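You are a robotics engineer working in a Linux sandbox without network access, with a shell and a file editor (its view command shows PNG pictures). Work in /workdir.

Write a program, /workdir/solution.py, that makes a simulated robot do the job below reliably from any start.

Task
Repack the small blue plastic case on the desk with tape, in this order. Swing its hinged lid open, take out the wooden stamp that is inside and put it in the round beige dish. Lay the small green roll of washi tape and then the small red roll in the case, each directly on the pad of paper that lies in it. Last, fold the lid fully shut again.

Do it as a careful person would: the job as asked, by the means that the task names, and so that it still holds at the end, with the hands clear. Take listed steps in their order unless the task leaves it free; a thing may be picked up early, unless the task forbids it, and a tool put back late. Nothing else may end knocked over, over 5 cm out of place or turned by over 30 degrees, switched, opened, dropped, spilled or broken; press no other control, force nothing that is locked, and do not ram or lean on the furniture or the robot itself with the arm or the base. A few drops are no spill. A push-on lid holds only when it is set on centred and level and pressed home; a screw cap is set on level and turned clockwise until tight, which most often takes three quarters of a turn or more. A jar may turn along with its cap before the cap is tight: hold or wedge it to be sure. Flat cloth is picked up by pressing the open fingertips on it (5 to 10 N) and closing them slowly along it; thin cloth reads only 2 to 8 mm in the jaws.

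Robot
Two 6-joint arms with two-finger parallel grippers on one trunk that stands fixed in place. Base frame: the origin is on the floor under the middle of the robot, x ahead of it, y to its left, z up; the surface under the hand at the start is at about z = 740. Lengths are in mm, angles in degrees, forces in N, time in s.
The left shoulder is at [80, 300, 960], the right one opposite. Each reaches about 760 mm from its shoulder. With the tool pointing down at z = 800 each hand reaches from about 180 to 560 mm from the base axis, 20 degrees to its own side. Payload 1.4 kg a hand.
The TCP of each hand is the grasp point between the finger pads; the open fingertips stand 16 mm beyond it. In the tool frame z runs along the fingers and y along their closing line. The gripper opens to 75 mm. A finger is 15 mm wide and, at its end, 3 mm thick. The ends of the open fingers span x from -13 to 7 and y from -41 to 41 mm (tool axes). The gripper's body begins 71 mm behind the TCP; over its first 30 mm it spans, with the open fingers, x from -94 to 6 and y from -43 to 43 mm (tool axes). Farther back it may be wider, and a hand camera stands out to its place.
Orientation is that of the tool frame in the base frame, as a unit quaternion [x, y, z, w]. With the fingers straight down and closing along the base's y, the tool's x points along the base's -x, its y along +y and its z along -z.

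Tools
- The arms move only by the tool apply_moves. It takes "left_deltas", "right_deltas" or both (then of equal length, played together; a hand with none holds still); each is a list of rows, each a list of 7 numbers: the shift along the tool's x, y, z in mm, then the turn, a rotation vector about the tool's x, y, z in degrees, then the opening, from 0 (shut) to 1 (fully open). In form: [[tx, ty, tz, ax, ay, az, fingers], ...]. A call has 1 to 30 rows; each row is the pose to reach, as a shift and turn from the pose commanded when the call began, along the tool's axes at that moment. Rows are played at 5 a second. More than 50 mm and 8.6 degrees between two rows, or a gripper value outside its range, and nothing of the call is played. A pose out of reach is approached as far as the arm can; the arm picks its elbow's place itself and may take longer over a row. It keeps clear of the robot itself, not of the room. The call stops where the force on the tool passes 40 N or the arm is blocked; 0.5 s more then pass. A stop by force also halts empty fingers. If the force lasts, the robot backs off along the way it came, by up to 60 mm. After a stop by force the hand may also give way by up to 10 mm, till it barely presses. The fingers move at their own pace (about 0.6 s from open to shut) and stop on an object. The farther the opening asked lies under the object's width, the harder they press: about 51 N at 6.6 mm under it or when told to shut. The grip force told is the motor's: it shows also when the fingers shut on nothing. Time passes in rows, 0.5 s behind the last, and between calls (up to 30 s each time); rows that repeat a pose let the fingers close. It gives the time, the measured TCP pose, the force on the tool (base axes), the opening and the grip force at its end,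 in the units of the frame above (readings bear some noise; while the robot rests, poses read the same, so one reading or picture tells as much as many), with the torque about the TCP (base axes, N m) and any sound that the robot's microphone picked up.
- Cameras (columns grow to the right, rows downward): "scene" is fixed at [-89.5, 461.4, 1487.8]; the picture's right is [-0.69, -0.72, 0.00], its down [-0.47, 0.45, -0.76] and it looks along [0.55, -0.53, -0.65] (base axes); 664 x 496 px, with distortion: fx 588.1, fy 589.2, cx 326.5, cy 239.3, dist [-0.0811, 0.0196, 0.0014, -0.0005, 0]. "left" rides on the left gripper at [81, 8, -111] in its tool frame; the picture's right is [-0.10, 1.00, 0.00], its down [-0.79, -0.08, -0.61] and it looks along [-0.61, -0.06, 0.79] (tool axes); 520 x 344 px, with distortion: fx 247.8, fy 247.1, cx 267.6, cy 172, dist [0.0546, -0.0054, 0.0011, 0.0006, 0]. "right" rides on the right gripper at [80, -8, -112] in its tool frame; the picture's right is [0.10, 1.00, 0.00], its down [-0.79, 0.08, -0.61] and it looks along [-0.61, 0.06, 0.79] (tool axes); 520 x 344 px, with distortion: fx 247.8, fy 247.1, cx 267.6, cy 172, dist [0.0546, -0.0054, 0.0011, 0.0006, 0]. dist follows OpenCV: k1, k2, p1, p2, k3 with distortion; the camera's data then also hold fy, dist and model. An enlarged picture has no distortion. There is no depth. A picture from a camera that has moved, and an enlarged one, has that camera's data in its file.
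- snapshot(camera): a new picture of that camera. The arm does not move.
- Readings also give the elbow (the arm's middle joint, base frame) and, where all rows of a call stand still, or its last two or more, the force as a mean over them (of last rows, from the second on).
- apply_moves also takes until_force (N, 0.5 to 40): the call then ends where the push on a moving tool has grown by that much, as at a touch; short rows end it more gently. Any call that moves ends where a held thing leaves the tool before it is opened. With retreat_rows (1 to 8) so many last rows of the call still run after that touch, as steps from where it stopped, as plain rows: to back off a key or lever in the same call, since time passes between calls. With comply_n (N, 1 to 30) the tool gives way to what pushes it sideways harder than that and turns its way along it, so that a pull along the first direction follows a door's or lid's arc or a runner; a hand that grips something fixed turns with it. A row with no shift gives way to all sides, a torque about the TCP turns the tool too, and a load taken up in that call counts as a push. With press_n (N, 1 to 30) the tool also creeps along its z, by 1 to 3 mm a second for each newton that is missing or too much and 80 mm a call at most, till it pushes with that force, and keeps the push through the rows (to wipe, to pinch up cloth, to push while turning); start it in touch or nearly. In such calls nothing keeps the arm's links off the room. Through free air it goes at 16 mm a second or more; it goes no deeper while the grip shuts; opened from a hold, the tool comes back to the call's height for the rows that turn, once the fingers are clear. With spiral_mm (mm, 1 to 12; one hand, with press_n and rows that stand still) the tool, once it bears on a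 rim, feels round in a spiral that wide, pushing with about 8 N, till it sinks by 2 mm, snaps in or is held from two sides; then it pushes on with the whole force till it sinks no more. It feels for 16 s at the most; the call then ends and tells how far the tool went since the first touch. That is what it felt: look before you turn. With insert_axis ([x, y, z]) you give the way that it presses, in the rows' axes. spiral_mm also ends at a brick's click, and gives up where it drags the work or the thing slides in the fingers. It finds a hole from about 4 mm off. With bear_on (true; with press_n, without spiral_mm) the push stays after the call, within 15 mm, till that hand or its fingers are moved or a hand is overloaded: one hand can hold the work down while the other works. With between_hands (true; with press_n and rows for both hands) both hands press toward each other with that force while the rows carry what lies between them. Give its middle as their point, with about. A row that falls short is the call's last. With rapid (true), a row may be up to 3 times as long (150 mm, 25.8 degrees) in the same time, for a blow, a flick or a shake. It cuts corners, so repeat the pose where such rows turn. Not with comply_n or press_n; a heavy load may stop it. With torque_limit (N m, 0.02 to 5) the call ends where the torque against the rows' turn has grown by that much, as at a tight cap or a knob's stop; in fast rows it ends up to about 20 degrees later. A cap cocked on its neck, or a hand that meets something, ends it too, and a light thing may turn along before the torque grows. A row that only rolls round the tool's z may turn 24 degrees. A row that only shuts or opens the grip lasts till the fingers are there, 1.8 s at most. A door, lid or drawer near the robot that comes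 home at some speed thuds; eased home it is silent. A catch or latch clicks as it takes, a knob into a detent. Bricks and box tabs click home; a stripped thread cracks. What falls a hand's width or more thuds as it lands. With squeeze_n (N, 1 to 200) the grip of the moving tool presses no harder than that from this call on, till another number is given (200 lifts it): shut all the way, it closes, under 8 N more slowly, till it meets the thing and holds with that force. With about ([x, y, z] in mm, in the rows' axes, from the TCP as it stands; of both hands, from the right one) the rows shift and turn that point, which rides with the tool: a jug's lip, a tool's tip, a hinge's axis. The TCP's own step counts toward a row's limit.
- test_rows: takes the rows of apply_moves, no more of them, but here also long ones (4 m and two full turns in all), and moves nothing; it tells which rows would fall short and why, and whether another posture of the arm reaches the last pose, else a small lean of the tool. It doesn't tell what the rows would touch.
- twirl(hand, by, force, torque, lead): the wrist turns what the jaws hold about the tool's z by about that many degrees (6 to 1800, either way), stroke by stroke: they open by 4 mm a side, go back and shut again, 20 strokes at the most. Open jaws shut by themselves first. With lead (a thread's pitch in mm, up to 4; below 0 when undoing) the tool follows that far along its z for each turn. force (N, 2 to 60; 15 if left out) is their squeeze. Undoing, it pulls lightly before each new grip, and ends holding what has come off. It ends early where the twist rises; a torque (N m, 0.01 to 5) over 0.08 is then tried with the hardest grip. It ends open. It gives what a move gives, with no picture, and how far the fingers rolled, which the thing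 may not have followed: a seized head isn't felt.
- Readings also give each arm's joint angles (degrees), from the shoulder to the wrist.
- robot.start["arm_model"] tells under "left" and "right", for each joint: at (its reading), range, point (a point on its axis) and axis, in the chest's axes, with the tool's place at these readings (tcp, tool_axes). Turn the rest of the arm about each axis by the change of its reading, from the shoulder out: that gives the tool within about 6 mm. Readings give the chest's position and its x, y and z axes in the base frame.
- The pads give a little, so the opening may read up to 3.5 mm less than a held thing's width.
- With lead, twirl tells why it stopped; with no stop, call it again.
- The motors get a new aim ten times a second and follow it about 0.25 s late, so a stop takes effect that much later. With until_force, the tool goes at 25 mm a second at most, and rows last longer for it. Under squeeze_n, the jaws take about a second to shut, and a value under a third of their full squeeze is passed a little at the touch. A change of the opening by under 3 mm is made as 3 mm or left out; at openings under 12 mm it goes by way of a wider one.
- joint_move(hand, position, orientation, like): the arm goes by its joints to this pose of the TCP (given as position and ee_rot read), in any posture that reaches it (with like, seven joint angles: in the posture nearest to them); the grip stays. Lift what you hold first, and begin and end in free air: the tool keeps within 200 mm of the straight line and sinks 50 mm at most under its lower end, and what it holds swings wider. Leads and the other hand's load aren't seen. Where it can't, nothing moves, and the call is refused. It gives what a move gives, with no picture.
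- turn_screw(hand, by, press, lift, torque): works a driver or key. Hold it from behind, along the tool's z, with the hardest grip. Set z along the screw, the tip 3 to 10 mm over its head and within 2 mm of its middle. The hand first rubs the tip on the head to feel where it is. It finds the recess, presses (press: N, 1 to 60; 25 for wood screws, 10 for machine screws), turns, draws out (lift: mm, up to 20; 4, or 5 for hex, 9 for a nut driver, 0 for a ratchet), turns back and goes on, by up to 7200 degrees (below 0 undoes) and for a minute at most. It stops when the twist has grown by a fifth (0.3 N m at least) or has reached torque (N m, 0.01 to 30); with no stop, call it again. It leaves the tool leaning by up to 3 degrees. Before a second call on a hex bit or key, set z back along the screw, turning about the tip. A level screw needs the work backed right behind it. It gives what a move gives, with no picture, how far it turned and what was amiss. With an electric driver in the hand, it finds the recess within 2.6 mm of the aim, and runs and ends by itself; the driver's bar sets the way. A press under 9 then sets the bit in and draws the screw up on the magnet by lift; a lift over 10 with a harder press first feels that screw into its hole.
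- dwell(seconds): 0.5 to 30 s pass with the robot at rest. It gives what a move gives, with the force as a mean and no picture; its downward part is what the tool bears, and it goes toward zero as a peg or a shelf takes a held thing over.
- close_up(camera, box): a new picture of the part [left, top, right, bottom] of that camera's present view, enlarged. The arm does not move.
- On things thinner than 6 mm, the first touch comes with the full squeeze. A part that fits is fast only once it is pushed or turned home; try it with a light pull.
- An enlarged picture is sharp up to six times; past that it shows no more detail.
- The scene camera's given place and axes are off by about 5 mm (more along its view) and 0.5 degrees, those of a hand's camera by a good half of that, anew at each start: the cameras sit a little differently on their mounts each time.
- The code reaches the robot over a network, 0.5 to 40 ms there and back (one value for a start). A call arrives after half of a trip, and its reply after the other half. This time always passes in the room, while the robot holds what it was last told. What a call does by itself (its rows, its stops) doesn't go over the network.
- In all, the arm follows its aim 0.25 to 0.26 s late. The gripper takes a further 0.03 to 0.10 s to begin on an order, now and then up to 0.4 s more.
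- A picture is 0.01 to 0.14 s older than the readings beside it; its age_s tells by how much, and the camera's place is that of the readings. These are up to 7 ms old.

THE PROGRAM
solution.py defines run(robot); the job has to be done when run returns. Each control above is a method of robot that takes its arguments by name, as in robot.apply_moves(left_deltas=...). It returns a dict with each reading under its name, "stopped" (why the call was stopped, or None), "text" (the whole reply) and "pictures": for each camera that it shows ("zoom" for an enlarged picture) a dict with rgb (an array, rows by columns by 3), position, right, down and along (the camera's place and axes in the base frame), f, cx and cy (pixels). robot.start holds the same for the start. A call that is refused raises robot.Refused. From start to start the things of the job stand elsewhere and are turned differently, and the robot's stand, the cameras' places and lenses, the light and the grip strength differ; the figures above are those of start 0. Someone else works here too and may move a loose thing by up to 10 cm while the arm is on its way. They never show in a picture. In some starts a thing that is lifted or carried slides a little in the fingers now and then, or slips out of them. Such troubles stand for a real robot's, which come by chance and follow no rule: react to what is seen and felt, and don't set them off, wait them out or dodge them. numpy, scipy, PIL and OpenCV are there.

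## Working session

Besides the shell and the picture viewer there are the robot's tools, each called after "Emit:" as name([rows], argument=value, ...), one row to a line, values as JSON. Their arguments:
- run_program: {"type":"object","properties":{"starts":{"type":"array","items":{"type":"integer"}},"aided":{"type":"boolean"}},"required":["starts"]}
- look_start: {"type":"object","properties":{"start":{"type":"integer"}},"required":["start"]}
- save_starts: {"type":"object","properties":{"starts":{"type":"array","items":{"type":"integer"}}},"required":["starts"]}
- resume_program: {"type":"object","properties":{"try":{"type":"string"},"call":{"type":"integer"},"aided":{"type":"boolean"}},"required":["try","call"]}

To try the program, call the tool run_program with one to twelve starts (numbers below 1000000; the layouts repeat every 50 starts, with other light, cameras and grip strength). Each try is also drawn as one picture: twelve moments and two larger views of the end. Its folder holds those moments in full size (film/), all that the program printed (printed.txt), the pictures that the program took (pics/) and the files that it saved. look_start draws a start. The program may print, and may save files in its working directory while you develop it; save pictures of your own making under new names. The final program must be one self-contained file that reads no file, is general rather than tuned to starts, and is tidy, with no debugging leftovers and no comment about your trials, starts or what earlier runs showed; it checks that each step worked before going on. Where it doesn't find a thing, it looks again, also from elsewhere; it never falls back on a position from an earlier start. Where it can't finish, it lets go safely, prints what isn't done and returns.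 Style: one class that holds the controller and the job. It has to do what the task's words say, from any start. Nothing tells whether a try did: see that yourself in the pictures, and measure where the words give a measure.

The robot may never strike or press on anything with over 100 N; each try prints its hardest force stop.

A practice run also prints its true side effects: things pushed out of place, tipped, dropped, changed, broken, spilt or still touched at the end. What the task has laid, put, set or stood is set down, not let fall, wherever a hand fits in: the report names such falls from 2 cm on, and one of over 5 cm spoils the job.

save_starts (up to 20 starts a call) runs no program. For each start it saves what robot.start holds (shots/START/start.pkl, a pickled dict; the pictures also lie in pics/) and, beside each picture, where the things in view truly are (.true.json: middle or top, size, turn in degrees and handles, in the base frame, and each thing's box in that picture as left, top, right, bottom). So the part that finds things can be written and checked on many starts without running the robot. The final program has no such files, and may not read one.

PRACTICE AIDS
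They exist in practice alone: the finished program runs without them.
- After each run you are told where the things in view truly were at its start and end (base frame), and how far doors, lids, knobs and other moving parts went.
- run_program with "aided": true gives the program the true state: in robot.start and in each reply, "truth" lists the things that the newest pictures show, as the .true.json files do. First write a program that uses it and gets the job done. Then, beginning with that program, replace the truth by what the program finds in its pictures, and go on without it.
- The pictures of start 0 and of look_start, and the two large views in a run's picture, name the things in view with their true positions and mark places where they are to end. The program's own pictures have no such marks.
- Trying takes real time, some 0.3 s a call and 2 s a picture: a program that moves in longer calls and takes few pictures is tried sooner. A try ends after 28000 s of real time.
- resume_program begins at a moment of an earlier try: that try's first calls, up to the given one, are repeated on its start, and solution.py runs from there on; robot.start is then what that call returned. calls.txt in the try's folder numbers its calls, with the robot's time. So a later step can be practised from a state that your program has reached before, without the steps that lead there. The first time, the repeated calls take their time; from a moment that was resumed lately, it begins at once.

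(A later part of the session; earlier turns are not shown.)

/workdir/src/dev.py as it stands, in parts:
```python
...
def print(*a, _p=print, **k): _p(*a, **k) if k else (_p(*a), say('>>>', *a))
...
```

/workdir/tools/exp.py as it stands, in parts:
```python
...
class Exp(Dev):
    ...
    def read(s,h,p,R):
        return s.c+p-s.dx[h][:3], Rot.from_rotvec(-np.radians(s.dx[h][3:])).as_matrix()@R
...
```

```bash
cd /workdir && sed -n 420,790p src/core.py; cat src/dev.py; cat src/tail.py; cat tools/sh.sh tools/seg.sh
```

```text
            origin, axes = self.told_place(picture)
            return picture, origin + errors[:3], turn(*errors[3:]) @ axes
        tcp, spin, _ = self.chain(name, self.true_joints(name, state))
        origin, axes = self.mount[name]
        return picture, tcp + spin @ (origin + errors[6:9]), spin @ turn(*errors[9:]) @ axes

    @staticmethod
    def project(camera, points):
        lens, origin, axes = camera
        local = (points - origin) @ axes
        x, y = local[:, :2].T / np.maximum(local[:, 2], 5)
        k1, k2, p1, p2 = lens.get("dist", np.zeros(5))[:4]
        r = np.minimum(x * x + y * y, 3)
        gain = 1 + k1 * r + k2 * r * r
        return np.c_[lens["f"] * (x * gain + 2 * p1 * x * y + p2 * (r + 2 * x * x)) + lens["cx"],
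                     lens.get("fy", lens["f"]) * (y * gain + p1 * (r + 2 * y * y) + 2 * p2 * x * y) + lens["cy"]]

    def region(self, camera, corners):
        """The pixels that a convex solid covers."""
        inside = np.zeros(camera[0]["rgb"].shape[:2], np.uint8)
        if (corners.mean(0) - camera[1]) @ camera[2][:, 2] > 10:
            outline = self.project(camera, corners).clip(-2000, 2000).astype(np.int32)
            cv2.fillConvexPoly(inside, cv2.convexHull(outline), 1)
        return inside > 0

    def find_mount(self, hand):
        """Place the hand's camera in the tool frame by the outline of the open fingertips."""
        picture = self.robot.start["pictures"][hand]
        tcp, spin, _ = self.chain(hand, self.joints[hand])
        origin, axes = self.told_place(picture)
        origin, axes = spin.T @ (origin - tcp), spin.T @ axes
        dark = -gaussian_filter(picture["rgb"].max(2) / 255, 0.7)
        points, along, sense = [], [], []
        for side in (1, -1):
            rim = np.array([[6.3, 5.2, 0], [5.9, 2.7, 16], [5.9, 0, 16], [-5.3, 0, 16], [-22.3, 0, -4]])
            rim[:, 1] = side * (rim[:, 1] + self.now[hand + "_width"] / 2)
            for i, count in enumerate((8, 2, 5, 10)):
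                for part in np.linspace(0.15, 0.85, count) if count > 2 else (0.35, 0.65):
                    points.append(rim[i] + (rim[i + 1] - rim[i]) * part)
                    along.append(rim[i + 1] - rim[i])
                    sense.append(-side)
        points, along, shift = np.array(points), np.array(along), np.zeros(3)

        def shown(offset, spots=points):
            return self.project((picture, origin + offset, axes), spots)

        def residual(offset):
            return ((shown(offset) - found) * normals).sum(1)[good]

        for reach in (16, 12, 8, 4, 2):
            tangent = shown(shift, points + 0.01 * along) - shown(shift)
            normals = tangent[:, ::-1] * [1, -1] * (np.array(sense) / np.linalg.norm(tangent, axis=1))[:, None]
            found, good = self.find_edges(dark, shown(shift), normals, reach, 0.08)
            shift, _ = self.regress(residual, shift, np.zeros(3), np.eye(3) * (reach / 16) ** 2, reach / 4, 1.0, 6)
        self.mount[hand], self.told_mount[hand] = (origin + shift, axes), origin

    def snap(self, name):
        """A new picture. An arm's errors are the less certain the farther it has moved since its last one."""
        picture = self.robot.snapshot(camera=name)["pictures"][name]
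        if name != "scene":
            origin, axes = self.told_place(picture)
            spin = axes @ self.mount[name][1].T
            self.joints[name] = self.solve(name, origin - spin @ self.told_mount[name], spin, self.joints[name])
            travel = np.abs(self.joints[name] - self.seen_at.get(name, self.joints[name]))
            self.doubt(name, 0.08 + 0.008 * travel + 0.002 * travel.max())
            self.seen_at[name] = self.joints[name].copy()
        return picture

    @staticmethod
    def colours(picture):
        """Maps in which each thing's edges stand out and masks of its colour, taking the desk for white."""
        image = gaussian_filter(picture["rgb"].astype(np.float32), (0.7, 0.7, 0))
        top, low = image.max(2), image.min(2)
        pale = (top > 0.7 * np.percentile(top, 90)) & (top - low < 0.25 * top) & (top < 252)
        image /= np.median(image[pale] if pale.sum() > 200 else image.reshape(-1, 3), 0) + 1e-3
        r, g, b = np.moveaxis(image, 2, 0)
        hue, rich, value = np.moveaxis(cv2.cvtColor(image, cv2.COLOR_RGB2HSV), 2, 0)
        masks = {name: (np.abs((hue - middle + 180) % 360 - 180) < span) & (rich > least) & (rich <= most)
                 & (value > 0.22) for name, (middle, span, least, most) in HUES.items()}
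        masks["bare"] = (rich < 0.14) & (value > 0.62)
        maps = {"case": b - r, "red": r - g, "green": g - (r + b) / 2, "dish": r - b, "stamp": r - b,
                "light": (r + g + b) / 3, "hue": hue, "hand": ((rich < 0.3) & (value < 0.52)).astype(np.float32),
                "bulk": gaussian_filter(binary_fill_holes(masks["case"]).astype(np.float32), 1)}
        return maps, masks

    def view(self, name, picture):
        """A camera and the colour masks of its picture, without the green pad and what is in the jaws."""
        camera, masks = self.camera(name, picture, self.state), self.colours(picture)[1]
        if "case" in self.known:
            masks["green"] &= ~self.region(camera, self.on_case(BODY))
        if self.held and self.holds(self.held.hand):
            at, axes = self.where(self.held.hand, TCP)
            free = ~self.region(camera, at + 1.3 * self.held.corners @ axes.T)
            masks = {key: mask & free for key, mask in masks.items()}
        return camera, masks

    def patch(self, camera, corners):
        """The pixels of the last picture that show a convex patch and aren't hidden by the hand."""
        inside = self.region(self.camera(camera, self.picture, self.state), corners)
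        return inside & (self.colours(self.picture)[0]["hand"] == 0)

    # -------------------------------------------------------------------------------------------- finding by the colour

    @staticmethod
    def glare(camera, body):
        """The faces of the case's body that are seen at so flat an angle that they may mirror the desk."""
        for face in FACES:
            normal, ray = body[face].mean(0) - body.mean(0), camera[1] - body[face].mean(0)
            if 0 < normal @ ray < 0.36 * np.linalg.norm(normal) * np.linalg.norm(ray):
                yield face

    def agreement(self, name, view, state):
        """How well a thing's outline at this state covers its colour in a view: about 1 at best."""
        rim, solid, hollow, glossy = range(1, 5)
        camera, masks = view
        parts, pose = self.solids(name, state)[:2], state[self.slots[name]]
        if (np.vstack(parts).mean(0) - camera[1]) @ camera[2][:, 2] < 30:
            return 0.0
        hulls = [cv2.convexHull(self.project(camera, part).clip(-2000, 2000).astype(np.float32))[:, 0]
                 for part in parts]
        area, corners = max(cv2.contourArea(hull) for hull in hulls) + 1, np.vstack(hulls)
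        band = int(2 + 0.12 * np.sqrt(area))
        low = np.maximum(corners.min(0) - band, 0).astype(int)
        high = np.minimum(corners.max(0) + band + 1, masks[name].shape[::-1]).astype(int)
        if (high <= low).any():
            return 0.0

        zones, window = np.zeros((high - low)[::-1], np.uint8), np.s_[low[1]:high[1], low[0]:high[0]]
        hulls = [np.round((hull - low) * 8).astype(np.int32) for hull in hulls]
        cv2.polylines(zones, hulls, True, rim, 2 * band, shift=3)
        for hull in hulls:
            cv2.fillConvexPoly(zones, hull, solid, shift=3)
        patches = [(CORE + pose[:3], hollow)] if name in ROLLS else []
        if name == "case":
            patches = [(parts[1][face], glossy) for face in self.glare(camera, parts[1])]
            patches += [(self.on_case(MOUTH, pose), hollow)] if pose[5] > 45 else []
        for patch, zone in patches:
            patch = np.round((self.project(camera, patch).clip(-2000, 2000) - low) * 8).astype(np.int32)
            cv2.fillConvexPoly(zones, cv2.convexHull(patch), zone, shift=3)

        own, bare, blue = (np.bincount(zones[masks[key][window]], minlength=5) for key in (name, "bare", "case"))
        every = np.bincount(zones.ravel(), minlength=5)
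        seen = own[solid] + own[glossy] + bare[solid]
        hidden = max(area - seen - every[hollow], 0)
        cover = (own[solid] + own[glossy] - own[rim] - 0.5 * bare[solid]) / (seen + 0.5 * hidden + 1)
        return cover * min(1.0, 2.5 * (bare[rim] + blue[rim]) / (every[rim] + 1)) if cover > 0 else cover

    def spots(self, name, view, level):
        """Where the larger patches of a thing's colour lie within the arms' reach, were they at this height."""
        (lens, origin, axes), masks = view
        joined = cv2.morphologyEx(masks[name].astype(np.uint8), cv2.MORPH_CLOSE, np.ones((5, 5), np.uint8))
        _, _, stats, middles = cv2.connectedComponentsWithStats(joined)
        size, found = np.ptp(BODY if name == "case" else SHAPES[name], axis=0).prod() ** (2 / 3), []
        for area, (u, v) in zip(stats[1:, cv2.CC_STAT_AREA], middles[1:]):
            ray = axes @ [(u - lens["cx"]) / lens["f"], (v - lens["cy"]) / lens["f"], 1]
            depth = (level - origin[2]) / min(ray[2], -1e-3)
            spot = origin + ray * depth
            if 240 < spot[0] < 700 and abs(spot[1]) < 560 and 0.1 < area * (depth / lens["f"]) ** 2 / size < 6:
                found.append((area, spot))
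        return [spot for _, spot in sorted(found, key=lambda pair: -pair[0])[:4]]

    def polish(self, name, views, pose):
        """Shift and turn a pose by ever smaller steps till it agrees best with the views."""
        steps = np.diag({"case": [24, 24, 0, 12, 0, 0], "stamp": [10, 10, 0, 24]}.get(name, [12, 12, 0, 0]))
        state = self.state.copy()

        def worth(trial):
            state[self.slots[name]] = trial
            each = [self.agreement(name, view, state) for view in views]
            return sum(max(part, 0.2 * part) for part in each), max(each)

        best = worth(pose)
        for scale in (1, 0.5, 0.25, 0.12):
            shifts = [sign * scale * step for step in steps if step.any() for sign in (1, -1)]
            for _ in range(6):
                gain, shift = max(((worth(pose + shift), shift) for shift in shifts), key=lambda pair: pair[0])
                if gain <= best:
                    break
                best, pose = gain, pose + shift
        return *best, pose

    def search(self, name, views):
        """The pose in which a thing agrees best with the views, and its agreement with the best of them."""
        guesses = [self.belief(name)] if name in self.known else []
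        for rest in self.rests(name):
            state = self.state.copy()
            state[self.slots[name]] = rest
            middle = np.vstack(self.solids(name, state)[:2]).mean(0)
            guesses += [rest + np.pad((spot - middle)[:2], (0, len(rest) - 2))
                        for view in views for spot in self.spots(name, view, middle[2])]
        found, most = (None, 0.0), -np.inf
        for index, guess in enumerate(guesses):
            total, best, pose = self.polish(name, views, guess)
            total -= 0.05 * (index > 0)
            if total > most and (name == "case" or abs(self.ground(name, pose) - pose[2]) < 8):
                found, most = (pose, best), total
        return found

    def spy(self, name):
        """Find a thing roughly with all the cameras as they stand."""
        pose, score = self.search(name, [self.view(camera, self.snap(camera)) for camera in ("scene", *HANDS)])
        if score > 0.35:
            self.adopt(name, pose)
        return score > 0.35

    # ----------------------------------------------------------------------------------------- measuring by the outline

    @staticmethod
    def find_edges(image, pixels, normals, reach, contrast):
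        """Along each normal, the place where the image falls most steeply, and whether it falls enough."""
        steps = np.arange(-reach - 2, reach + 2.1, 0.5)
        line = pixels[:, None] + normals[:, None] * steps[None, :, None]
        values = map_coordinates(image, [line[..., 1], line[..., 0]], order=1, mode="nearest")
        fall, steps = values[:, :-4] - values[:, 4:], steps[2:-2]
        best = np.argmax(fall * np.exp(-0.5 * (steps / reach) ** 2), 1).clip(1, len(steps) - 2)
        a, b, c = (fall[np.arange(len(best)), best + i] for i in (-1, 0, 1))
        found = pixels + normals * (steps[best] + 0.25 * np.clip((a - c) / (a - 2 * b + c - 1e-9), -2, 2))[:, None]
        inside = (found > 3).all(1) & (found < np.array(image.shape[::-1]) - 4).all(1)
        return found, (b > contrast) & inside

    def silhouette(self, camera, solid, covers):
        """Points on the outline of a convex solid, as mixes of its corners, with their pixels and normals.

        Left out are those that lie deeper than its margin within one of the covering solids.
        """
        lens, origin, axes = camera

        def flat(points):
            local = (points - origin) @ axes
            return (lens["f"] * local[:, :2] / np.maximum(local[:, 2:], 5)).astype(np.float32)

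        if ((solid - origin) @ axes[:, 2]).min() < 10:
            return np.zeros((0, len(solid))), np.zeros((0, 2)), np.zeros((0, 2))
        corners, unit = flat(solid), np.eye(len(solid))
        ring = cv2.convexHull(corners, returnPoints=False).ravel()
        mix, along, owed = [], [], 0.0
        for i, j in zip(ring, np.roll(ring, -1)):
            length = min(600.0, np.linalg.norm(corners[i] - corners[j]))
            count, owed = divmod(owed + length / 4, 1)
            for part in (np.arange(count) + 0.5) / max(count, 1):
                if length < 20 or min(part, 1 - part) * length > 3:
                    mix.append(unit[i] * (1 - part) + unit[j] * part)
                    along.append(solid[j] - solid[i])
        mix, along = np.reshape(mix, (-1, len(solid))), np.reshape(along, (-1, 3))
        pixels, spots = self.project(camera, mix @ solid), flat(mix @ solid)
        tangent = self.project(camera, mix @ solid + 0.01 * along) - pixels
        normals = tangent[:, ::-1] * [1, -1] / (np.linalg.norm(tangent, axis=1)[:, None] + 1e-12)
        free = (pixels > 0).all(1) & (pixels < lens["rgb"].shape[1::-1]).all(1)
        for cover, margin in covers:
            hull = cv2.convexHull(flat(cover))
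            for i in np.flatnonzero(free):
                free[i] = cv2.pointPolygonTest(hull, spots[i].tolist(), True) < margin
        return mix[free], pixels[free], normals[free]

    def match(self, name, picture, maps, thing, state, reach):
        """Pair outline points of a thing with edges within reach in the picture."""
        camera, solids = self.camera(name, picture, state), self.solids(thing, state)
        image, whole = maps["bulk" if thing == "case" and reach > 10 else thing], slice(None)
        outlines = [(0, whole, [], 1)]
        if thing == "case":
            lid, body, tab, label = solids
            outlines = [(0, whole, [(body, 1), (tab, -1)], 1), (1, whole, [(lid, -1.5), (tab, -1)], 1)]
            outlines += [(1, face, [], -1) for face in self.glare(camera, body)]
            front = np.cross(label[1] - label[0], label[2] - label[0])
            if reach <= 6 and front @ (camera[1] - label[0]) > 30 * np.linalg.norm(front):
                outlines.append((3, whole, [], -1))
        own, case = (np.linalg.norm(state[self.slots[key]][:3] - camera[1]) for key in (thing, "case"))
        pairs = []
        for part, corners, covers, sign in outlines:
            mix, pixels, normals = self.silhouette(camera, solids[part][corners], covers)
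            if len(mix):
                found, good = self.find_edges(sign * image, pixels, normals, reach, 0.06)
                hand, light, blue = (map_coordinates(maps[key], (found + 3 * normals).T[::-1], order=1, mode="nearest")
                                     for key in ("hand", "light", "case"))
                good &= hand < 0.3 if thing == "stamp" else light > (0.3 if thing in ROLLS else 0.45)
                if thing not in ("case", "stamp") and case < own + 50:
                    good &= blue < 0.15
                pairs.append((part, mix[good] @ np.eye(len(solids[part]))[corners], found[good], normals[good]))
        return pairs

    def track(self, name, picture, maps, thing, guess):
        """Fit a thing's outline to a picture, and with it the camera's and the arm's errors.

        Gives the fit's merit, the number of outline points that lie on an edge, the new state and its covariance.
        """
        state = self.state.copy()
        state[self.slots[thing]] = guess
        used = np.r_[self.slots[name], self.slots[thing]]
        prior = self.cover[np.ix_(used, used)]
        information = np.linalg.inv(prior)

        def residual(values):
            trial = state.copy()
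            trial[used] = values
            camera, solids = self.camera(name, picture, trial), self.solids(thing, trial)
            return np.concatenate([((self.project(camera, mix @ solids[part]) - found) * normals).sum(1)
                                   for part, mix, found, normals in pairs])

        for reach in (26, 14, 10, 6, 4, 3, 2) if thing == "case" else (14, 10, 6, 4, 3, 2):
            pairs = self.match(name, picture, maps, thing, state, reach)
            if sum(len(pair[1]) for pair in pairs) < 8:
                return -np.inf, 0, self.state, self.cover
            state[used], gained = self.regress(residual, state[used], self.state[used], information,
                                               reach / 4, 1.5 + reach / 4, 5)
        hits, change = np.exp(-0.5 * residual(state[used]) ** 2).sum(), state[used] - self.state[used]
        gain = self.cover[:, used] @ information
        cover = self.cover - gain @ (prior - np.linalg.inv(information + gained)) @ gain.T
        return hits - 0.5 * change @ information @ change, hits, self.state + gain @ change, (cover + cover.T) / 2

    def fits(self, camera, name, pose):
        """Fits of a thing to the last picture: from where it is believed to be, and afresh from about this pose."""
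        maps, before = self.colours(self.picture)[0], (self.state.copy(), self.cover.copy(), set(self.known))
        fits = []
        if name in self.known:
            self.doubt(name, [1.0, 1.0, 0, 0.5])
            fits += [self.track(camera, self.picture, maps, name, guess) for guess in (self.belief(name), pose)]
        self.adopt(name, pose)
        for nudge in ((0, 0), (12, 0), (-12, 0), (0, 12), (0, -12)) if name == "case" else ((0, 0),):
            merit, *rest = self.track(camera, self.picture, maps, name, pose + np.pad(nudge, (0, len(pose) - 2)))
            fits.append((merit - 6 - 0.05 * abs(merit), *rest))
        self.state, self.cover, self.known = before
        return fits

    def see(self, camera, name):
        """Measure a thing in a new picture, wherever it shows in it. False if it doesn't show well."""
        def agreement():
            return self.agreement(name, self.view(camera, self.picture), self.state)

        self.picture = self.snap(camera)
        pose, score = self.search(name, [self.view(camera, self.picture)])
        if pose is None or score < 0.3 and name != "case":
            return False
        before, fits = (self.state.copy(), self.cover.copy()), self.fits(camera, name, pose)
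        if name == "case" and not self.lid_is_up():
            # A lid that is down is either caught or ajar: fit the other of the two as well.
            pose[5] = self.state[self.slots[name][5]] = AJAR if pose[5] < AJAR / 2 else 0
            fits += [(merit - 3, *rest) for merit, *rest in self.fits(camera, name, pose)]
        _, hits, self.state, self.cover = max(fits, key=lambda fit: fit[0])
        if hits >= (60 if name == "case" else 12) * (1 if agreement() > 0.4 else 2):
            self.known.add(name)
            return True
        self.state, self.cover = before
        return name != "case" and name in self.known and agreement() > 0.6

    def see_in_case(self, camera, name):
        """Find a roll on the pad in the last picture, by its coloured top round a pale core."""
        camera, colour = self.camera(camera, self.picture, self.state), self.colours(self.picture)[0][name]
        spots = self.on_case(block(np.arange(-46, 47, 2), np.arange(-56, 57, 2), (PAD,)))
        ring = np.array([turn(z=angle)[:, 0] for angle in range(0, 360, 15)])
        far = ring[ring @ (spots.mean(0) - camera[1]) > 0]

        def sample(points):
            pixels = self.project(camera, (spots[:, None] + points).reshape(-1, 3))
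            return map_coordinates(colour, pixels.T[::-1], order=1).reshape(len(spots), -1)

        top = sample(20.5 * ring + [0, 0, 15])
        core = sample(np.vstack([15.7 * ring + [0, 0, 15], 15 * far + [0, 0, 12]]))
        contrast = np.percentile(top, 20, axis=1) - np.percentile(np.abs(core), 80, axis=1)
        self.known.discard(name)
        if contrast.max() > 0.05:
            self.assume(name, [*spots[np.argmax(contrast)], 0], [2, 2, 0, 0])
        return name in self.known

import copy as _cp, pickle as _pk, os as _os, traceback as _tb
np.set_printoptions(precision=1, suppress=True, linewidth=220)
class Spy:
    def __init__(s, robot): s.r = robot; s.start = robot.start; s.Refused = getattr(robot, 'Refused', Exception); s.log = [('start', {}, robot.start)]; s.n = 0; s.truth = robot.start.get('truth', [])
    def __getattr__(s, name):
        f = getattr(s.r, name)
        def g(**kw):
            s.n += 1; rep = f(**kw); s.log.append((name, kw, rep))
            return rep
        return g
PEEK = False
def FITS(s): return ' '.join(s.merits)
def say(*a): print(*a, file=open('out.txt', 'a'))
TRUE = dict(case='project case', dish='sorting dish', green='washi tape', red='washi tape', stamp='rubber stamp')
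class Dev(Repacker):
    def __init__(s, robot): s.pairs = []; s.events = []; s.depth = 0; super().__init__(Spy(robot))
    def true(s, name):
        for _, _, rep in s.robot.log[::-1]:
            L = [t for t in rep.get('truth', []) if t['name'].endswith(name)]
            if L: return L
        return []
    def truth(s, name):
        b = s.belief(name)
        if name == 'case':
            t = s.true('case lid')
            if not t: return ''
            t = t[0]; return f"dpiv {s.on_case(HINGE) - t['pivot']} dtab {s.on_case([-76, 0, 58], lid=True) - t['handles'][0]} lid {t['now']}"
        T = sorted(s.true(TRUE[name]), key=lambda t: np.linalg.norm(b[:2] - t['centre'][:2]))
        return f"d {b[:3] - [*T[0]['centre'][:2], T[0]['foot_top_z'][0]]} yaw {T[0]['yaw']} tilt {T[0]['tilt']}" if T else ''
    def play(s, rows, **o):
        ok = super().play(rows, **o); r = s.now
        extra = [l for l in r['text'].split('\n') if not l.split(':')[0].startswith(('left', 'right', 'chest', 't', 'stops so')) or l.startswith('the ')]
        for h in rows[0]:
            g = '' if s.goal[h] is None else s.where(h, np.zeros(3))[0] - s.chain(h, s.goal[h])[0]
            defl = np.linalg.norm(s.chain(h, s.sent[h])[0] - s.chain(h, s.joints[h])[0])
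            say(f"  #{s.robot.n} {r['t']} {h[0]} tcp", s.where(h, TCP)[0], 'err', g, f'defl {defl:.0f} F', r[h + '_force'], 'w', r[h + '_width'], r[h + '_grip_force'], *([] if ok else ['STOP']), *['!!' + e for e in extra])
        return ok
    def snap(s, name): s.picture = super().snap(name); return s.picture
    def track(s, *a): r = super().track(*a); s.merits.append(f'{r[0]:.0f}/{r[1]:.0f}'); return r
    def search(s, *a): s.found = super().search(*a); return s.found
    def see(s, cam, name):
        s.merits = []; ok = super().see(cam, name); p = s.picture; sc = 1.5
        im = cv2.resize(p['rgb'][:, :, ::-1], None, fx=sc, fy=sc, interpolation=cv2.INTER_CUBIC); c = s.camera(cam, p, s.state)
        for so in s.solids(name, s.state):
            for a in s.silhouette(c, so, [])[1]: cv2.circle(im, tuple(((a + .5) * sc).astype(int)), 1, (255, 0, 255), -1)
        for q in s.match(cam, p, s.colours(p)[0], name, s.state, 2):
            for a in q[2]: cv2.circle(im, tuple(((a + .5) * sc).astype(int)), 1, (0, 255, 255), -1)
        cv2.imwrite(f'v{s.robot.n:03d}_{cam}_{name}.jpg', im)
        say(f'#{s.robot.n} see {cam[0]} {name}', 'ok' if ok else 'FAIL', f'{s.found[1]:.2f}>{s.agreement(name, s.view(cam, p), s.state):.2f} [{FITS(s)}]', s.belief(name), s.truth(name))
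        return ok
    def spy(s, name):
        ok = super().spy(name); say(f'#{s.robot.n} spy {name}', 'ok' if ok else 'FAIL', f'{s.found[1]:.2f}', s.belief(name), s.truth(name)); return ok
    def see_in_case(s, cam, name):
        ok = super().see_in_case(cam, name); say(f'#{s.robot.n} in_case {name}', 'ok' if ok else 'FAIL', s.belief(name), 'off berth', s.belief(name)[:2] - s.place_on_pad(name)[:2], s.truth(name)); return ok
    def peek(s, tag):
        s.robot.snapshot(camera='scene'); s.robot.snapshot(camera='left') if not s.true_now('case lid') else None
        t = s.true('case lid')[0]; p = np.array(t['pivot']); v = np.array(t['handles'][0]) - p
        say(f"  PEEK {tag} piv {p} tilt+lid {np.degrees(np.arctan2(v[2], -v[0])):.0f} lid {t['now']}")
    def true_now(s, name): return [t for t in s.robot.log[-1][2].get('truth', []) if t['name'].endswith(name)]
    def carry_case(s, stages):
        if not PEEK: return super().carry_case(stages)
        for st in stages: super().carry_case([st]); s.peek(np.array(st[0]))
    def save(s): _pk.dump(s.robot.log, open('log.pkl', 'wb')); _pk.dump(s.events, open('events.pkl', 'wb'))
def print(*a, _p=print, **k): _p(*a, **k) if k else (_p(*a), say('>>>', *a))
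def _traced(name):
    def f(s, *a, **k):
        say('==', name, *[x for x in a if isinstance(x, (str, int, float))]); return getattr(Repacker, name)(s, *a, **k)
    return f
for _n in 'stand_case pry lay_case raise_lid lower_lid press_lid pick put stow withdraw sight shut_lid back_off'.split():
    if hasattr(Repacker, _n): setattr(Dev, _n, _traced(_n))
def _logged(name):
    inner = getattr(Dev, name)
    def f(s, *a, **k):
        if not s.depth: s.events.append((name, a, k, s.robot.n, _cp.deepcopy((s.joints, s.sent, s.width))))
        s.depth += 1
        try: return inner(s, *a, **k)
        finally: s.depth -= 1
    return f
for _n in 'see spy adopt doubt see_in_case'.split(): setattr(Dev, _n, _logged(_n))
def run(robot):
    d = Dev(robot)
    try: d.run()
    except Exception: say(_tb.format_exc()[-700:])
    finally: d.save()


def run(robot):
    Repacker(robot).run()
#!/bin/bash
# short view of a run's out.txt
for r in "$@"; do for d in /workdir/runs/$r*; do echo "### $(basename $d)"; grep -v "^  #" $d/out.txt | sed -E 's/ \[[-0-9inf\/ ]*\/[-0-9inf\/ ]*\]//; s/ +/ /g; s/\[ /[/g; s/\. / /g; s/\.\]/]/g' | cut -c1-170; grep "!!\|STOP" $d/out.txt | sed -E 's/ +/ /g'| cut -c1-250; done; done
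#!/bin/bash
# seg.sh RUN FROM_PATTERN N [width]
sed -n "/$2/,\$p" /workdir/runs/$1/out.txt | sed -E 's/ \[[-0-9inf\/ ]*\/[-0-9inf\/ ]*\]//; s/ +/ /g; s/\[ /[/g; s/\. / /g; s/\.\]/]/g; s/ \]/]/g' | cut -c1-${4:-150} | head -$3
```

```bash
cd /workdir && cat > tools/stampput.py <<'EOF'
import sys, glob, re
for r in sys.argv[1:]:
    for d in sorted(glob.glob(f'/workdir/runs/{r}*')):
        try: L = open(d + '/out.txt').read().split('\n')
        except Exception: continue
        i = [k for k, l in enumerate(L) if l.startswith('== put left')]
        if not i: continue
        i = i[0]
        print('###', d.split('/')[-1])
        prev = [l for l in L[:i] if ' see l dish' in l][-2:]
        st = [l for l in L[:i] if ' see l stamp' in l][-1:]
        for l in st + prev: print('   ', re.sub(r' +', ' ', re.sub(r'\[[-0-9inf/ ]*/[-0-9inf/ ]*\]', '', l))[:150])
        for l in L[i+1:i+9]:
            if not l.startswith('  #'): break
            print('   ', re.sub(r' +', ' ', l)[:140])
EOF
python tools/stampput.py 044 | head -120
```

```text
### 044_start17
    #81 see l stamp ok 0.89>0.88 [495.3 -38.8 756. -1.3] d [ 5.3 -5.8 0. ] yaw -179.0 tilt 0
    #86 see l dish ok 0.72>0.74 [433.4 131. 740. -0. ] d [ 6.4 -6. -0. ] yaw -139.0 tilt 0
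    #88 see l dish ok 0.84>0.84 [433.8 130.5 740. -0. ] d [ 6.8 -6.5 -0. ] yaw -139.0 tilt 0
     #89 160.9 l tcp [418.6 136. 779.5] err [-5.8 2. -5.3] defl 5 F [-1.4, 0.1, 1.9] w 35.5 16.3
     #90 161.8 l tcp [424.7 133.6 783.3] err [ 0.3 -0.4 -1.4] defl 11 F [0.9, 0.3, -3.4] w 35.5 16.0
     #91 164.1 l tcp [424.1 134. 765.1] err [-0.2 0.1 0.4] defl 11 F [-2.3, 0.3, 3.2] w 35.5 16.6
     #92 165.5 l tcp [425.3 133.7 765.5] err [ 1. -0.3 0.7] defl 12 F [-1.1, -0.2, 2.9] w 47.4 0.0
     #93 167.0 l tcp [418. 135.8 790.5] err [-3.3 0.7 -2.9] defl 5 F [1.4, -0.9, -4.6] w 47.5 0.0
     #94 168.3 l tcp [413.1 138.7 845.9] err [1.3 0.2 1.4] defl 5 F [0.3, 1.5, -1.7] w 47.5 0.0
### 044_start22
    #80 see l stamp ok 0.91>0.91 [507.2 28.6 755.8 0.4] d [13.2 12.6 -0.2] yaw 178.0 tilt 0
    #85 see l dish ok 0.68>0.67 [446.9 210.6 740. -0. ] d [ 3.9 10.6 -0. ] yaw 11.0 tilt 0
    #87 see l dish ok 0.89>0.87 [445.6 210.8 740. 0. ] d [ 2.6 10.8 -0. ] yaw 11.0 tilt 0
     #88 159.4 l tcp [432.6 213.6 781.5] err [-5.7 1.6 -4.9] defl 2 F [-1.0, 0.2, 1.6] w 35.6 14.7
     #89 160.3 l tcp [438.8 212.2 786.2] err [ 0.5 0.1 -0.3] defl 12 F [0.1, 0.3, -3.9] w 35.6 15.1
     #90 162.6 l tcp [436.1 212. 764.5] err [-2.2 -0.1 -2. ] defl 9 F [-0.1, 1.6, 3.7] w 35.6 14.3
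     #91 164.3 l tcp [436.3 211.9 765. ] err [-2. -0.2 -1.5] defl 9 F [-0.7, -0.4, 0.7] w 47.5 0.0
     #92 165.8 l tcp [433.1 213.7 791.8] err [-1.9 1. -3.4] defl 5 F [-1.1, -0.7, -1.5] w 47.5 0.1
     #93 167.2 l tcp [424.8 215. 848. ] err [-0.3 0.6 1.7] defl 5 F [0.6, 0.6, -2.4] w 47.5 0.1
### 044_start23
    #79 see l stamp ok 0.91>0.88 [445.2 27.2 756. -1.8] d [1.2 8.2 0. ] yaw 177.0 tilt 0
    #84 see l dish ok 0.69>0.69 [334.4 203. 740. -0. ] d [-9.6 2. -0. ] yaw 106.0 tilt 0
    #86 see l dish ok 0.85>0.85 [333.2 204. 740. -0. ] d [-10.8 3. -0. ] yaw 106.0 tilt 0
     #87 160.5 l tcp [323.9 210.3 783.7] err [-3.8 -0.2 -1.8] defl 3 F [-0.3, 1.7, 1.7] w 35.5 16.5
     #88 161.4 l tcp [326.5 212. 783.9] err [-1.2 1.5 -1.6] defl 6 F [-2.1, 0.7, 0.8] w 35.5 17.0
     #89 162.4 l tcp [331.6 210.6 787.4] err [3.9 0.1 1.9] defl 7 F [0.9, 0.2, -3.1] w 35.5 16.7
     #90 164.7 l tcp [326.2 210.1 764.8] err [-1.5 -0.4 -0.7] defl 9 F [0.1, 1.0, 5.8] w 35.5 16.6
     #91 166.1 l tcp [326.1 209.7 764.4] err [-1.6 -0.8 -1.1] defl 9 F [-1.0, 1.1, 4.7] w 47.5 0.1
     #92 167.6 l tcp [326.4 213.7 795.3] err [0.8 0.6 1. ] defl 5 F [-0.9, -0.3, -3.1] w 47.5 0.1
     #93 168.9 l tcp [319.2 220.9 846. ] err [0.1 0.2 0.6] defl 5 F [0.2, -0.9, -2.2] w 47.5 0.1
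### 044_start24
    #85 see l stamp ok 0.90>0.89 [521.9 24.4 756.1 -1.4] d [-7.1 1.4 0.1] yaw 180.0 tilt 0
    #91 see l dish ok 0.75>0.77 [415.8 355.3 740. 0. ] d [-6.2 4.3 -0. ] yaw 169.0 tilt 0
    #93 see l dish ok 0.88>0.88 [414.4 354.6 740. 0. ] d [-7.6 3.6 -0. ] yaw 169.0 tilt 0
     #94 165.6 l tcp [401.4 353.7 780.6] err [-3.4 0.9 -3.8] defl 2 F [0.8, -0.2, 1.6] w 35.6 15.7
     #95 166.5 l tcp [402.6 352.4 782. ] err [-2.3 -0.4 -2.4] defl 6 F [2.3, 0.5, -3.0] w 35.6 16.6
     #96 167.4 l tcp [407.6 354. 786.9] err [2.8 1.1 2.5] defl 8 F [-0.2, 0.6, -3.5] w 35.6 16.3
     #97 169.8 l tcp [411. 354. 769.3] err [6.1 1.1 4.9] defl 18 F [-1.6, 0.2, 6.9] w 35.6 16.0
     #98 171.1 l tcp [411. 353.8 769.5] err defl 0 F [-0.8, 0.2, 1.4] w 47.5 0.1 STOP
     #99 172.4 l tcp [384.3 352. 779.1] err [-17.2 -0.3 -14. ] defl 25 F [-0.3, 0.2, -5.4] w 47.5 0.0
     #100 173.8 l tcp [374.8 349.5 829.6] err [-16.8 -1.1 -14.7] defl 26 F [-0.8, 0.7, -2.7] w 47.5 0.0
### 044_start25
    #85 see l stamp ok 0.89>0.87 [497.5 23.3 756.5 -4.5] d [1.5 2.3 0.5] yaw 178.0 tilt 0
    #90 see l dish ok 0.72>0.76 [427.4 237.3 739.9 -0. ] d [ 3.4 4.3 -0.1] yaw -99.0 tilt 0
    #92 see l dish ok 0.84>0.84 [428.1 236.4 739.9 -0. ] d [ 4.1 3.4 -0.1] yaw -99.0 tilt 0
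     #93 164.2 l tcp [415.1 238.2 781.2] err [-6.4 0.7 -5.3] defl 4 F [-0.7, 0.8, 1.0] w 35.6 14.9
     #94 165.2 l tcp [421.8 237.8 786.7] err [0.4 0.2 0.3] defl 10 F [0.3, 0.0, -3.4] w 35.6 14.5
     #95 167.5 l tcp [426.2 236.6 770.9] err [ 4.8 -1. 4.4] defl 17 F [-0.6, 0.6, 6.5] w 35.6 14.9
     #96 168.6 l tcp [422.2 237.3 767. ] err [ 0.8 -0.3 0.5] defl 12 F [-0.3, -0.6, 4.6] w 47.5 0.1
     #97 170.1 l tcp [414.3 239. 793.2] err [-3.9 0.8 -2. ] defl 5 F [-0.3, -0.4, -1.8] w 47.5 0.1
     #98 171.4 l tcp [408.9 240.1 846. ] err [ 0.6 0.2 -0.3] defl 6 F [-0.2, -0.6, -1.7] w 47.5 0.0
### 044_start26
    #87 see l stamp ok 0.89>0.87 [491.3 -33.3 756.3 -1.9] d [-0.7 -3.3 0.3] yaw -178.0 tilt 0
    #92 see l dish ok 0.72>0.76 [369.7 200.2 740. -0. ] d [ 1.7 -3.8 -0. ] yaw -87.0 tilt 0
    #94 see l dish ok 0.87>0.86 [370. 199. 740. -0.] d [ 2. -5. -0.] yaw -87.0 tilt 0
     #95 170.7 l tcp [357.2 201.9 782.3] err [-4.1 -0.3 -3.7] defl 1 F [0.1, 0.4, 1.9] w 35.6 13.6
     #96 171.6 l tcp [363.3 203. 786.2] err [2. 0.9 0.2] defl 8 F [1.9, -1.3, -5.6] w 35.6 14.5
     #97 173.9 l tcp [364. 203. 770.3] err [2.7 0.8 4.3] defl 16 F [-1.9, 0.2, 6.6] w 35.6 14.0
     #98 175.6 l tcp [363.8 202.7 767.9] err [2.5 0.6 1.9] defl 14 F [-0.6, -0.4, 4.9] w 47.5 0.1
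     #99 177.1 l tcp [357.5 205.6 794.6] err [-0.6 2.3 -0.2] defl 4 F [-0.3, -0.5, -3.2] w 47.5 0.1
     #100 178.4 l tcp [349.3 207.5 846.7] err [0.6 0.8 0.8] defl 5 F [0.2, 0.1, -2.4] w 47.5 0.2
### 044_start28
    #80 see l stamp ok 0.90>0.88 [502.5 57.1 755.8 -6.2] d [ 12.5 -10.9 -0.2] yaw 178.0 tilt 0
    #85 see l dish ok 0.58>0.59 [394.4 285.5 740. -0. ] d [18.4 -5.5 -0. ] yaw 14.0 tilt 0
    #87 see l dish ok 0.88>0.87 [394. 284.5 739.9 -0. ] d [18. -6.5 -0.1] yaw 14.0 tilt 0
     #88 160.0 l tcp [382. 284.6 784.4] err [-4.3 0.1 -3.1] defl 2 F [0.4, 0.3, 2.1] w 35.7 14.5
     #89 160.9 l tcp [386.5 284.2 787.9] err [ 0.2 -0.3 0.4] defl 8 F [-0.5, 0.1, -3.5] w 35.7 15.1
     #90 163.2 l tcp [385.2 284.8 768. ] err [-1.1 0.3 0.5] defl 11 F [-0.9, -0.4, 5.5] w 35.7 14.8
     #91 164.6 l tcp [384.1 284.6 765.9] err [-2.2 0. -1.6] defl 9 F [-0.8, 0.1, 3.1] w 47.5 0.1
     #92 166.1 l tcp [383.2 284.7 796.5] err [0.3 0.1 0.3] defl 3 F [0.1, 0.1, -2.5] w 47.5 0.0
     #93 167.4 l tcp [373.5 285.5 847.9] err [0.6 0.9 0.5] defl 5 F [-0.5, 0.0, -2.6] w 47.5 0.2
### 044_start29
    #81 see l stamp ok 0.90>0.89 [496. 20.2 755.9 -2.6] d [ 5. 0.2 -0.1] yaw 178.0 tilt 0
    #86 see l dish ok 0.62>0.63 [477.9 210.5 740. 0. ] d [ 2.9 1.5 -0. ] yaw 96.0 tilt 0
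    #88 see l dish ok 0.82>0.82 [478. 210. 740. -0.] d [ 3. 1. -0.] yaw 96.0 tilt 0
     #89 162.0 l tcp [462.1 214. 779.8] err [-7.6 2.6 -5.9] defl 7 F [-2.9, 0.7, 1.0] w 35.5 14.8
     #90 162.9 l tcp [469.8 211.7 784.7] err [ 0.2 0.3 -0.9] defl 12 F [0.0, 0.7, -3.6] w 35.5 14.7
     #91 165.3 l tcp [471.2 211.3 766.4] err [ 1.5 -0.1 0.7] defl 13 F [-1.4, 0.5, 4.1] w 35.5 15.1
     #92 166.4 l tcp [470.5 210.8 765.4] err [ 0.9 -0.6 -0.3] defl 12 F [-0.6, 0.8, 3.2] w 47.4 0.1
     #93 167.9 l tcp [464.8 212.1 791.6] err [-1.5 0.1 -2.8] defl 5 F [1.1, -0.5, -2.3] w 47.7 0.1
     #94 169.3 l tcp [456.4 214.6 845.9] err [-0. 0.9 0.3] defl 7 F [0.1, -0.3, -2.9] w 47.7 0.1
```

```bash
cd /workdir && grep -n "#98 " runs/044_start24/out.txt | cut -c1-400; tools/seg.sh 046_start59 "== stow left" 48 170; python tools/stampput.py 043 045 046 | grep -A0 -E "###|see l dish" | paste - - - | sed -E 's/see l dish ok//g; s/yaw [-0-9.]+ tilt 0//g; s/ +/ /g' | cut -c1-200
```

```text
110:  #98 171.1 l tcp [411.  353.8 769.5] err  defl 0 F [-0.8, 0.2, 1.4] w 47.5 0.1 STOP
== stow left stamp
== pick left stamp
== sight left stamp
 #74 139.2 l tcp [377.8 96.7 889.5] err [-0.9 1.2 -1] defl 4 F [-3.9, 3.1, -0.5] w 74.9 0.2
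#75 see l case ok 0.95>0.93 [436.6 69.3 740 1 -0 91.3] dpiv [-17.4 -8.4 0] dtab [-13 -8.3 -0] lid 89.9
#76 see l stamp ok 0.85>0.84 [485.9 74 756 -4.8] d [-7.1 -4 0] yaw -177.0 tilt 0
 #77 144.0 l tcp [460.3 76.6 840.3] err [0.1 0.5 -0.3] defl 3 F [-3.8, 2.9, 0.6] w 74.9 0.0
#78 see l stamp ok 0.84>0.82 [487.3 73.9 755.9 -3.1] d [-5.7 -4.1 -0.1] yaw -177.0 tilt 0
 #79 146.1 l tcp [470 75.3 802.4] err [-0.3 0.5 -1.4] defl 3 F [-2.2, 1.7, 1.8] w 55.8 0.0
#80 see l stamp ok 0.90>0.79 [488.2 73.8 755.7 -2.4] d [-4.8 -4.2 -0.3] yaw -177.0 tilt 0
 #81 147.7 l tcp [477.6 75.6 788] err [-1.6 1.4 -0.7] defl 5 F [-3.2, 1.6, 2.0] w 55.8 0.0
 #82 149.1 l tcp [479.9 74.2 777.3] err [0.8 0 0.6] defl 6 F [-2.2, 0.4, 1.4] w 55.8 0.0
 #83 151.6 l tcp [480.2 74.8 777.3] err [1 0.6 0.6] defl 6 F [-1.7, -0.4, 1.9] w 35.5 14.8
== sight left dish
 #84 156.1 l tcp [375.1 274.7 834.2] err [-1 1.2 -0.8] defl 4 F [-0.1, 0.2, 1.9] w 35.5 14.6
#85 see l dish ok 0.57>0.57 [398.3 274.3 740 0] d [1.3 -5.7 -0] yaw -35.0 tilt 0
 #86 158.6 l tcp [378 275.4 830.4] err [-2.3 1.1 -2.3] defl 3 F [0.0, 0.8, 2.5] w 35.5 14.8
#87 see l dish ok 0.73>0.81 [417.6 270.3 739.9 0] d [20.6 -9.7 -0.1] yaw -35.0 tilt 0
== sight left dish
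 #88 161.1 l tcp [401.3 269.9 833.1] err [-1.3 -0.4 -1.9] defl 3 F [-1.9, -0.7, 1.2] w 35.5 15.1
#89 see l dish ok 0.60>0.59 [417.5 271.3 739.9 0] d [20.5 -8.7 -0.1] yaw -35.0 tilt 0
 #90 163.6 l tcp [395.7 272.4 828.9] err [-3.8 1.1 -3.7] defl 2 F [0.8, 0.4, 1.8] w 35.5 15.3
== put left
 #91 165.2 l tcp [404.7 271.7 782.6] err [-4.8 0.4 -3.9] defl 1 F [-0.4, -0.7, 2.7] w 35.5 15.3
 #92 166.1 l tcp [410.8 271.4 787] err [1.2 0.1 0.6] defl 10 F [0.9, -0.8, -3.7] w 35.5 15.3
 #93 168.4 l tcp [420.9 271.5 778.1] err [11.4 0.2 11.6] defl 26 F [-2.9, 0.6, 8.0] w 35.5 14.7
>>> Trying to put the stamp in the dish: something is in the way of setting down
== back_off
 #94 170.7 l tcp [419.8 271.5 839.9] err [-1.1 0 -0.1] defl 7 F [-0.6, -0.3, -2.3] w 35.5 14.8
 #95 171.8 r tcp [400.3 -206.7 930.1] err [-0.6 -0.9 1.2] defl 5 F [-2.4, 0.8, -2.9] w 74.9 0.1
== stow left stamp
== sight left dish
 #96 174.3 l tcp [401.5 271.5 834.5] err [-0.9 0.2 -0.5] defl 4 F [0.3, -0.1, 1.9] w 35.5 14.9
#97 see l dish ok 0.55>0.55 [426.7 271.1 739.9 0] d [20.7 -8.9 -0.1] yaw -36.0 tilt 0
 #98 176.7 l tcp [404.6 271.6 829.8] err [-4.1 0.5 -2.9] defl 3 F [0.8, 0.4, 1.2] w 35.5 15.3
#99 see l dish ok 0.82>0.82 [426.6 270.5 739.9 0] d [20.6 -9.5 -0.1] yaw -36.0 tilt 0
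== put left
 #100 178.6 l tcp [414.1 270.7 782.3] err [-4.5 0.2 -4.2] defl 1 F [-1.6, 1.0, 2.8] w 35.5 14.3
 #101 179.5 l tcp [416.7 270.9 785.4] err [-2 0.3 -1.1] defl 6 F [2.0, -0.4, -2.4] w 35.5 14.7
 #102 181.8 l tcp [429.2 270.3 777.8] err [10.5 -0.3 11.4] defl 26 F [-2.4, -0.4, 8.3] w 35.5 15.2
>>> Trying to put the stamp in the dish: something is in the way of setting down
== back_off
 #103 184.2 l tcp [428.7 269.5 840.2] err [-0.5 -0.7 0.2] defl 6 F [0.3, -0.7, -2.4] w 35.5 15.4
 #104 185.3 r tcp [400.9 -207.4 932.1] err [0.1 -0.5 0.9] defl 5 F [1.9, 0.6, -0.8] w 74.9 0.1
== stow left stamp
== sight left dish
 #105 187.7 l tcp [410 269.7 833.7] err [-1.6 -0.9 -1.3] defl 4 F [-0.4, 0.3, 1.3] w 35.5 14.7
#106 see l dish ok 0.52>0.51 [438.3 271.8 739.9 0] d [20.3 -9.2 -0.1] yaw -38.0 tilt 0
### 043_start11	--	 #85 0.77>0.79 [437.6 211.1 740. 0. ] d [-1.4 10.1 -0. ] 
 #87 0.85>0.85 [435.6 211.2 740. -0. ] d [-3.4 10.2 -0. ] 	--	### 043_start12
--	 #86 0.51>0.50 [513.4 275.9 740. -0. ] d [ 3.4 -3.1 -0. ] 	 #88 0.89>0.89 [512.7 275.4 740. 0. ] d [ 2.7 -3.6 -0. ] 
--	### 043_start13	--
 #85 0.62>0.65 [448.7 180.9 740. -0. ] d [ 3.7 -13.1 -0. ] 	 #87 0.86>0.86 [450.1 180.5 740. 0. ] d [ 5.1 -13.5 -0. ] 	--
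### 043_start14	--	 #86 0.80>0.80 [462.7 219.5 740. -0. ] d [-5.3 6.5 -0. ] 
 #88 0.89>0.88 [461.9 219.1 740. 0. ] d [-6.1 6.1 -0. ] 	--	### 043_start15
--	 #83 0.76>0.77 [415.4 215. 740. 0. ] d [-2.6 6. -0. ] 	 #85 0.85>0.85 [415.4 214.6 740. 0. ] d [-2.6 5.6 -0. ] 
--	### 043_start16	--
 #85 0.69>0.70 [484.6 165. 740. -0. ] d [ 8.6 3. -0. ] 	 #87 0.88>0.87 [484.1 165.1 740. 0. ] d [ 8.1 3.1 -0. ] 	--
### 043_start18	--	 #82 0.60>0.60 [483.5 278.7 740. 0. ] d [-1.5 4.7 -0. ] 
 #84 0.89>0.89 [483.6 278.5 740. 0. ] d [-1.4 4.5 -0. ] 	--	### 043_start9
--	 #84 0.53>0.53 [418.4 273.8 740. 0. ] d [21.4 -6.2 -0. ] 	 #86 0.88>0.87 [418.4 272.7 740. 0. ] d [21.4 -7.3 -0. ] 
--	### 045_start50	--
 #84 0.66>0.67 [381.9 230.6 740. -0. ] d [ 3.9 1.6 -0. ] 	 #86 0.89>0.87 [380.7 229.7 740. -0. ] d [ 2.7 0.7 -0. ] 	--
### 045_start51	--	 #86 0.66>0.64 [432.7 243.6 740. 0. ] d [ 2.7 -0.4 -0. ] 
 #88 0.80>0.78 [434.7 242.3 739.9 0. ] d [ 4.7 -1.7 -0.1] 	--	### 045_start52
--	 #89 0.62>0.61 [455.8 172.5 740. 0. ] d [ 14.8 -13.5 -0. ] 	 #91 0.83>0.84 [458.3 171.2 739.9 -0. ] d [ 17.3 -14.8 -0.1] 
--	### 045_start53	--
 #99 0.70>0.71 [409.5 185.2 739.9 -0. ] d [10.5 -1.8 -0.1] 	 #101 0.85>0.84 [409.3 185. 739.9 -0. ] d [10.3 -2. -0.1] 	--
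### 045_start54	--	 #90 0.68>0.68 [513.8 127.6 739.9 -0. ] d [-5.2 -5.4 -0.1] 
 #92 0.84>0.87 [517.3 126.2 739.9 -0. ] d [-1.7 -6.8 -0.1] 	--	### 045_start55
--	 #85 0.45>0.44 [381.5 234.8 740. -0. ] d [10.5 -5.2 -0. ] 	 #87 0.78>0.77 [380.7 234.5 740. -0. ] d [ 9.7 -5.5 -0. ] 
--	### 045_start56	--
 #86 0.74>0.74 [466.8 124.8 740. -0. ] d [-0.2 -7.2 -0. ] 	 #88 0.83>0.83 [466.9 124.4 740. -0. ] d [-0.1 -7.6 -0. ] 	--
### 045_start57	--	 #87 0.66>0.68 [369.3 311.5 740. 0. ] d [ 3.3 2.5 -0. ] 
 #89 0.86>0.85 [368.2 311.1 740. 0. ] d [ 2.2 2.1 -0. ] 	--	### 045_start58
--	 #85 0.76>0.75 [423.5 186.2 740. 0. ] d [-5.5 -2.8 -0. ] 	 #87 0.77>0.75 [424.8 185.6 740. -0. ] d [-4.2 -3.4 -0. ] 
--	### 045_start60	--
 #86 0.77>0.79 [422.6 203.6 740. -0. ] d [-2.4 5.6 -0. ] 	 #88 0.90>0.90 [421.6 203.1 740. -0. ] d [-3.4 5.1 -0. ] 	--
### 046_start52	--	 #84 0.65>0.64 [453.9 171.9 740. 0. ] d [ 12.9 -14.1 -0. ] 
 #86 0.84>0.84 [456.7 170.7 739.9 -0. ] d [ 15.7 -15.3 -0.1] 	--	### 046_start58
--	 #84 0.75>0.75 [423.1 186.8 740. -0. ] d [-5.9 -2.2 -0. ] 	 #86 0.78>0.76 [424.6 186. 740. -0. ] d [-4.4 -3. -0. ] 
--	### 046_start59	--
 #87 0.73>0.81 [417.6 270.3 739.9 0. ] d [20.6 -9.7 -0.1] 	 #89 0.60>0.59 [417.5 271.3 739.9 0. ] d [20.5 -8.7 -0.1] 	--
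### 046_start61	--	 #101 0.77>0.78 [435.3 208.6 740. -0. ] d [-3.7 7.6 -0. ] 
 #103 0.82>0.82 [434.8 207.8 740. -0. ] d [-4.2 6.8 -0. ] 	--	### 046_start62
--	 #86 0.48>0.50 [511.9 275.1 740. -0. ] d [ 1.9 -3.9 -0. ] 	 #88 0.88>0.87 [512.1 274.5 740. 0. ] d [ 2.1 -4.5 -0. ] 
--	### 046_start63	--
 #93 0.76>0.78 [449. 177.6 739.9 -0. ] d [ 4. -16.4 -0.1] 	 #95 0.55>0.56 [449.2 178.2 739.9 0. ] d [ 4.2 -15.8 -0.1] 	--
### 046_start64	--	 #85 0.67>0.68 [463. 214.1 740. 0. ] d [-5. 1.1 -0. ] 
 #87 0.83>0.83 [461.5 213.8 740. -0. ] d [-6.5 0.8 -0. ] 	--	### 046_start65
--	 #104 0.75>0.77 [418.9 215.1 739.9 -0. ] d [ 0.9 6.1 -0.1] 	 #106 0.88>0.87 [419. 214.5 739.9 -0. ] d [ 1. 5.5 -0.1] 
```

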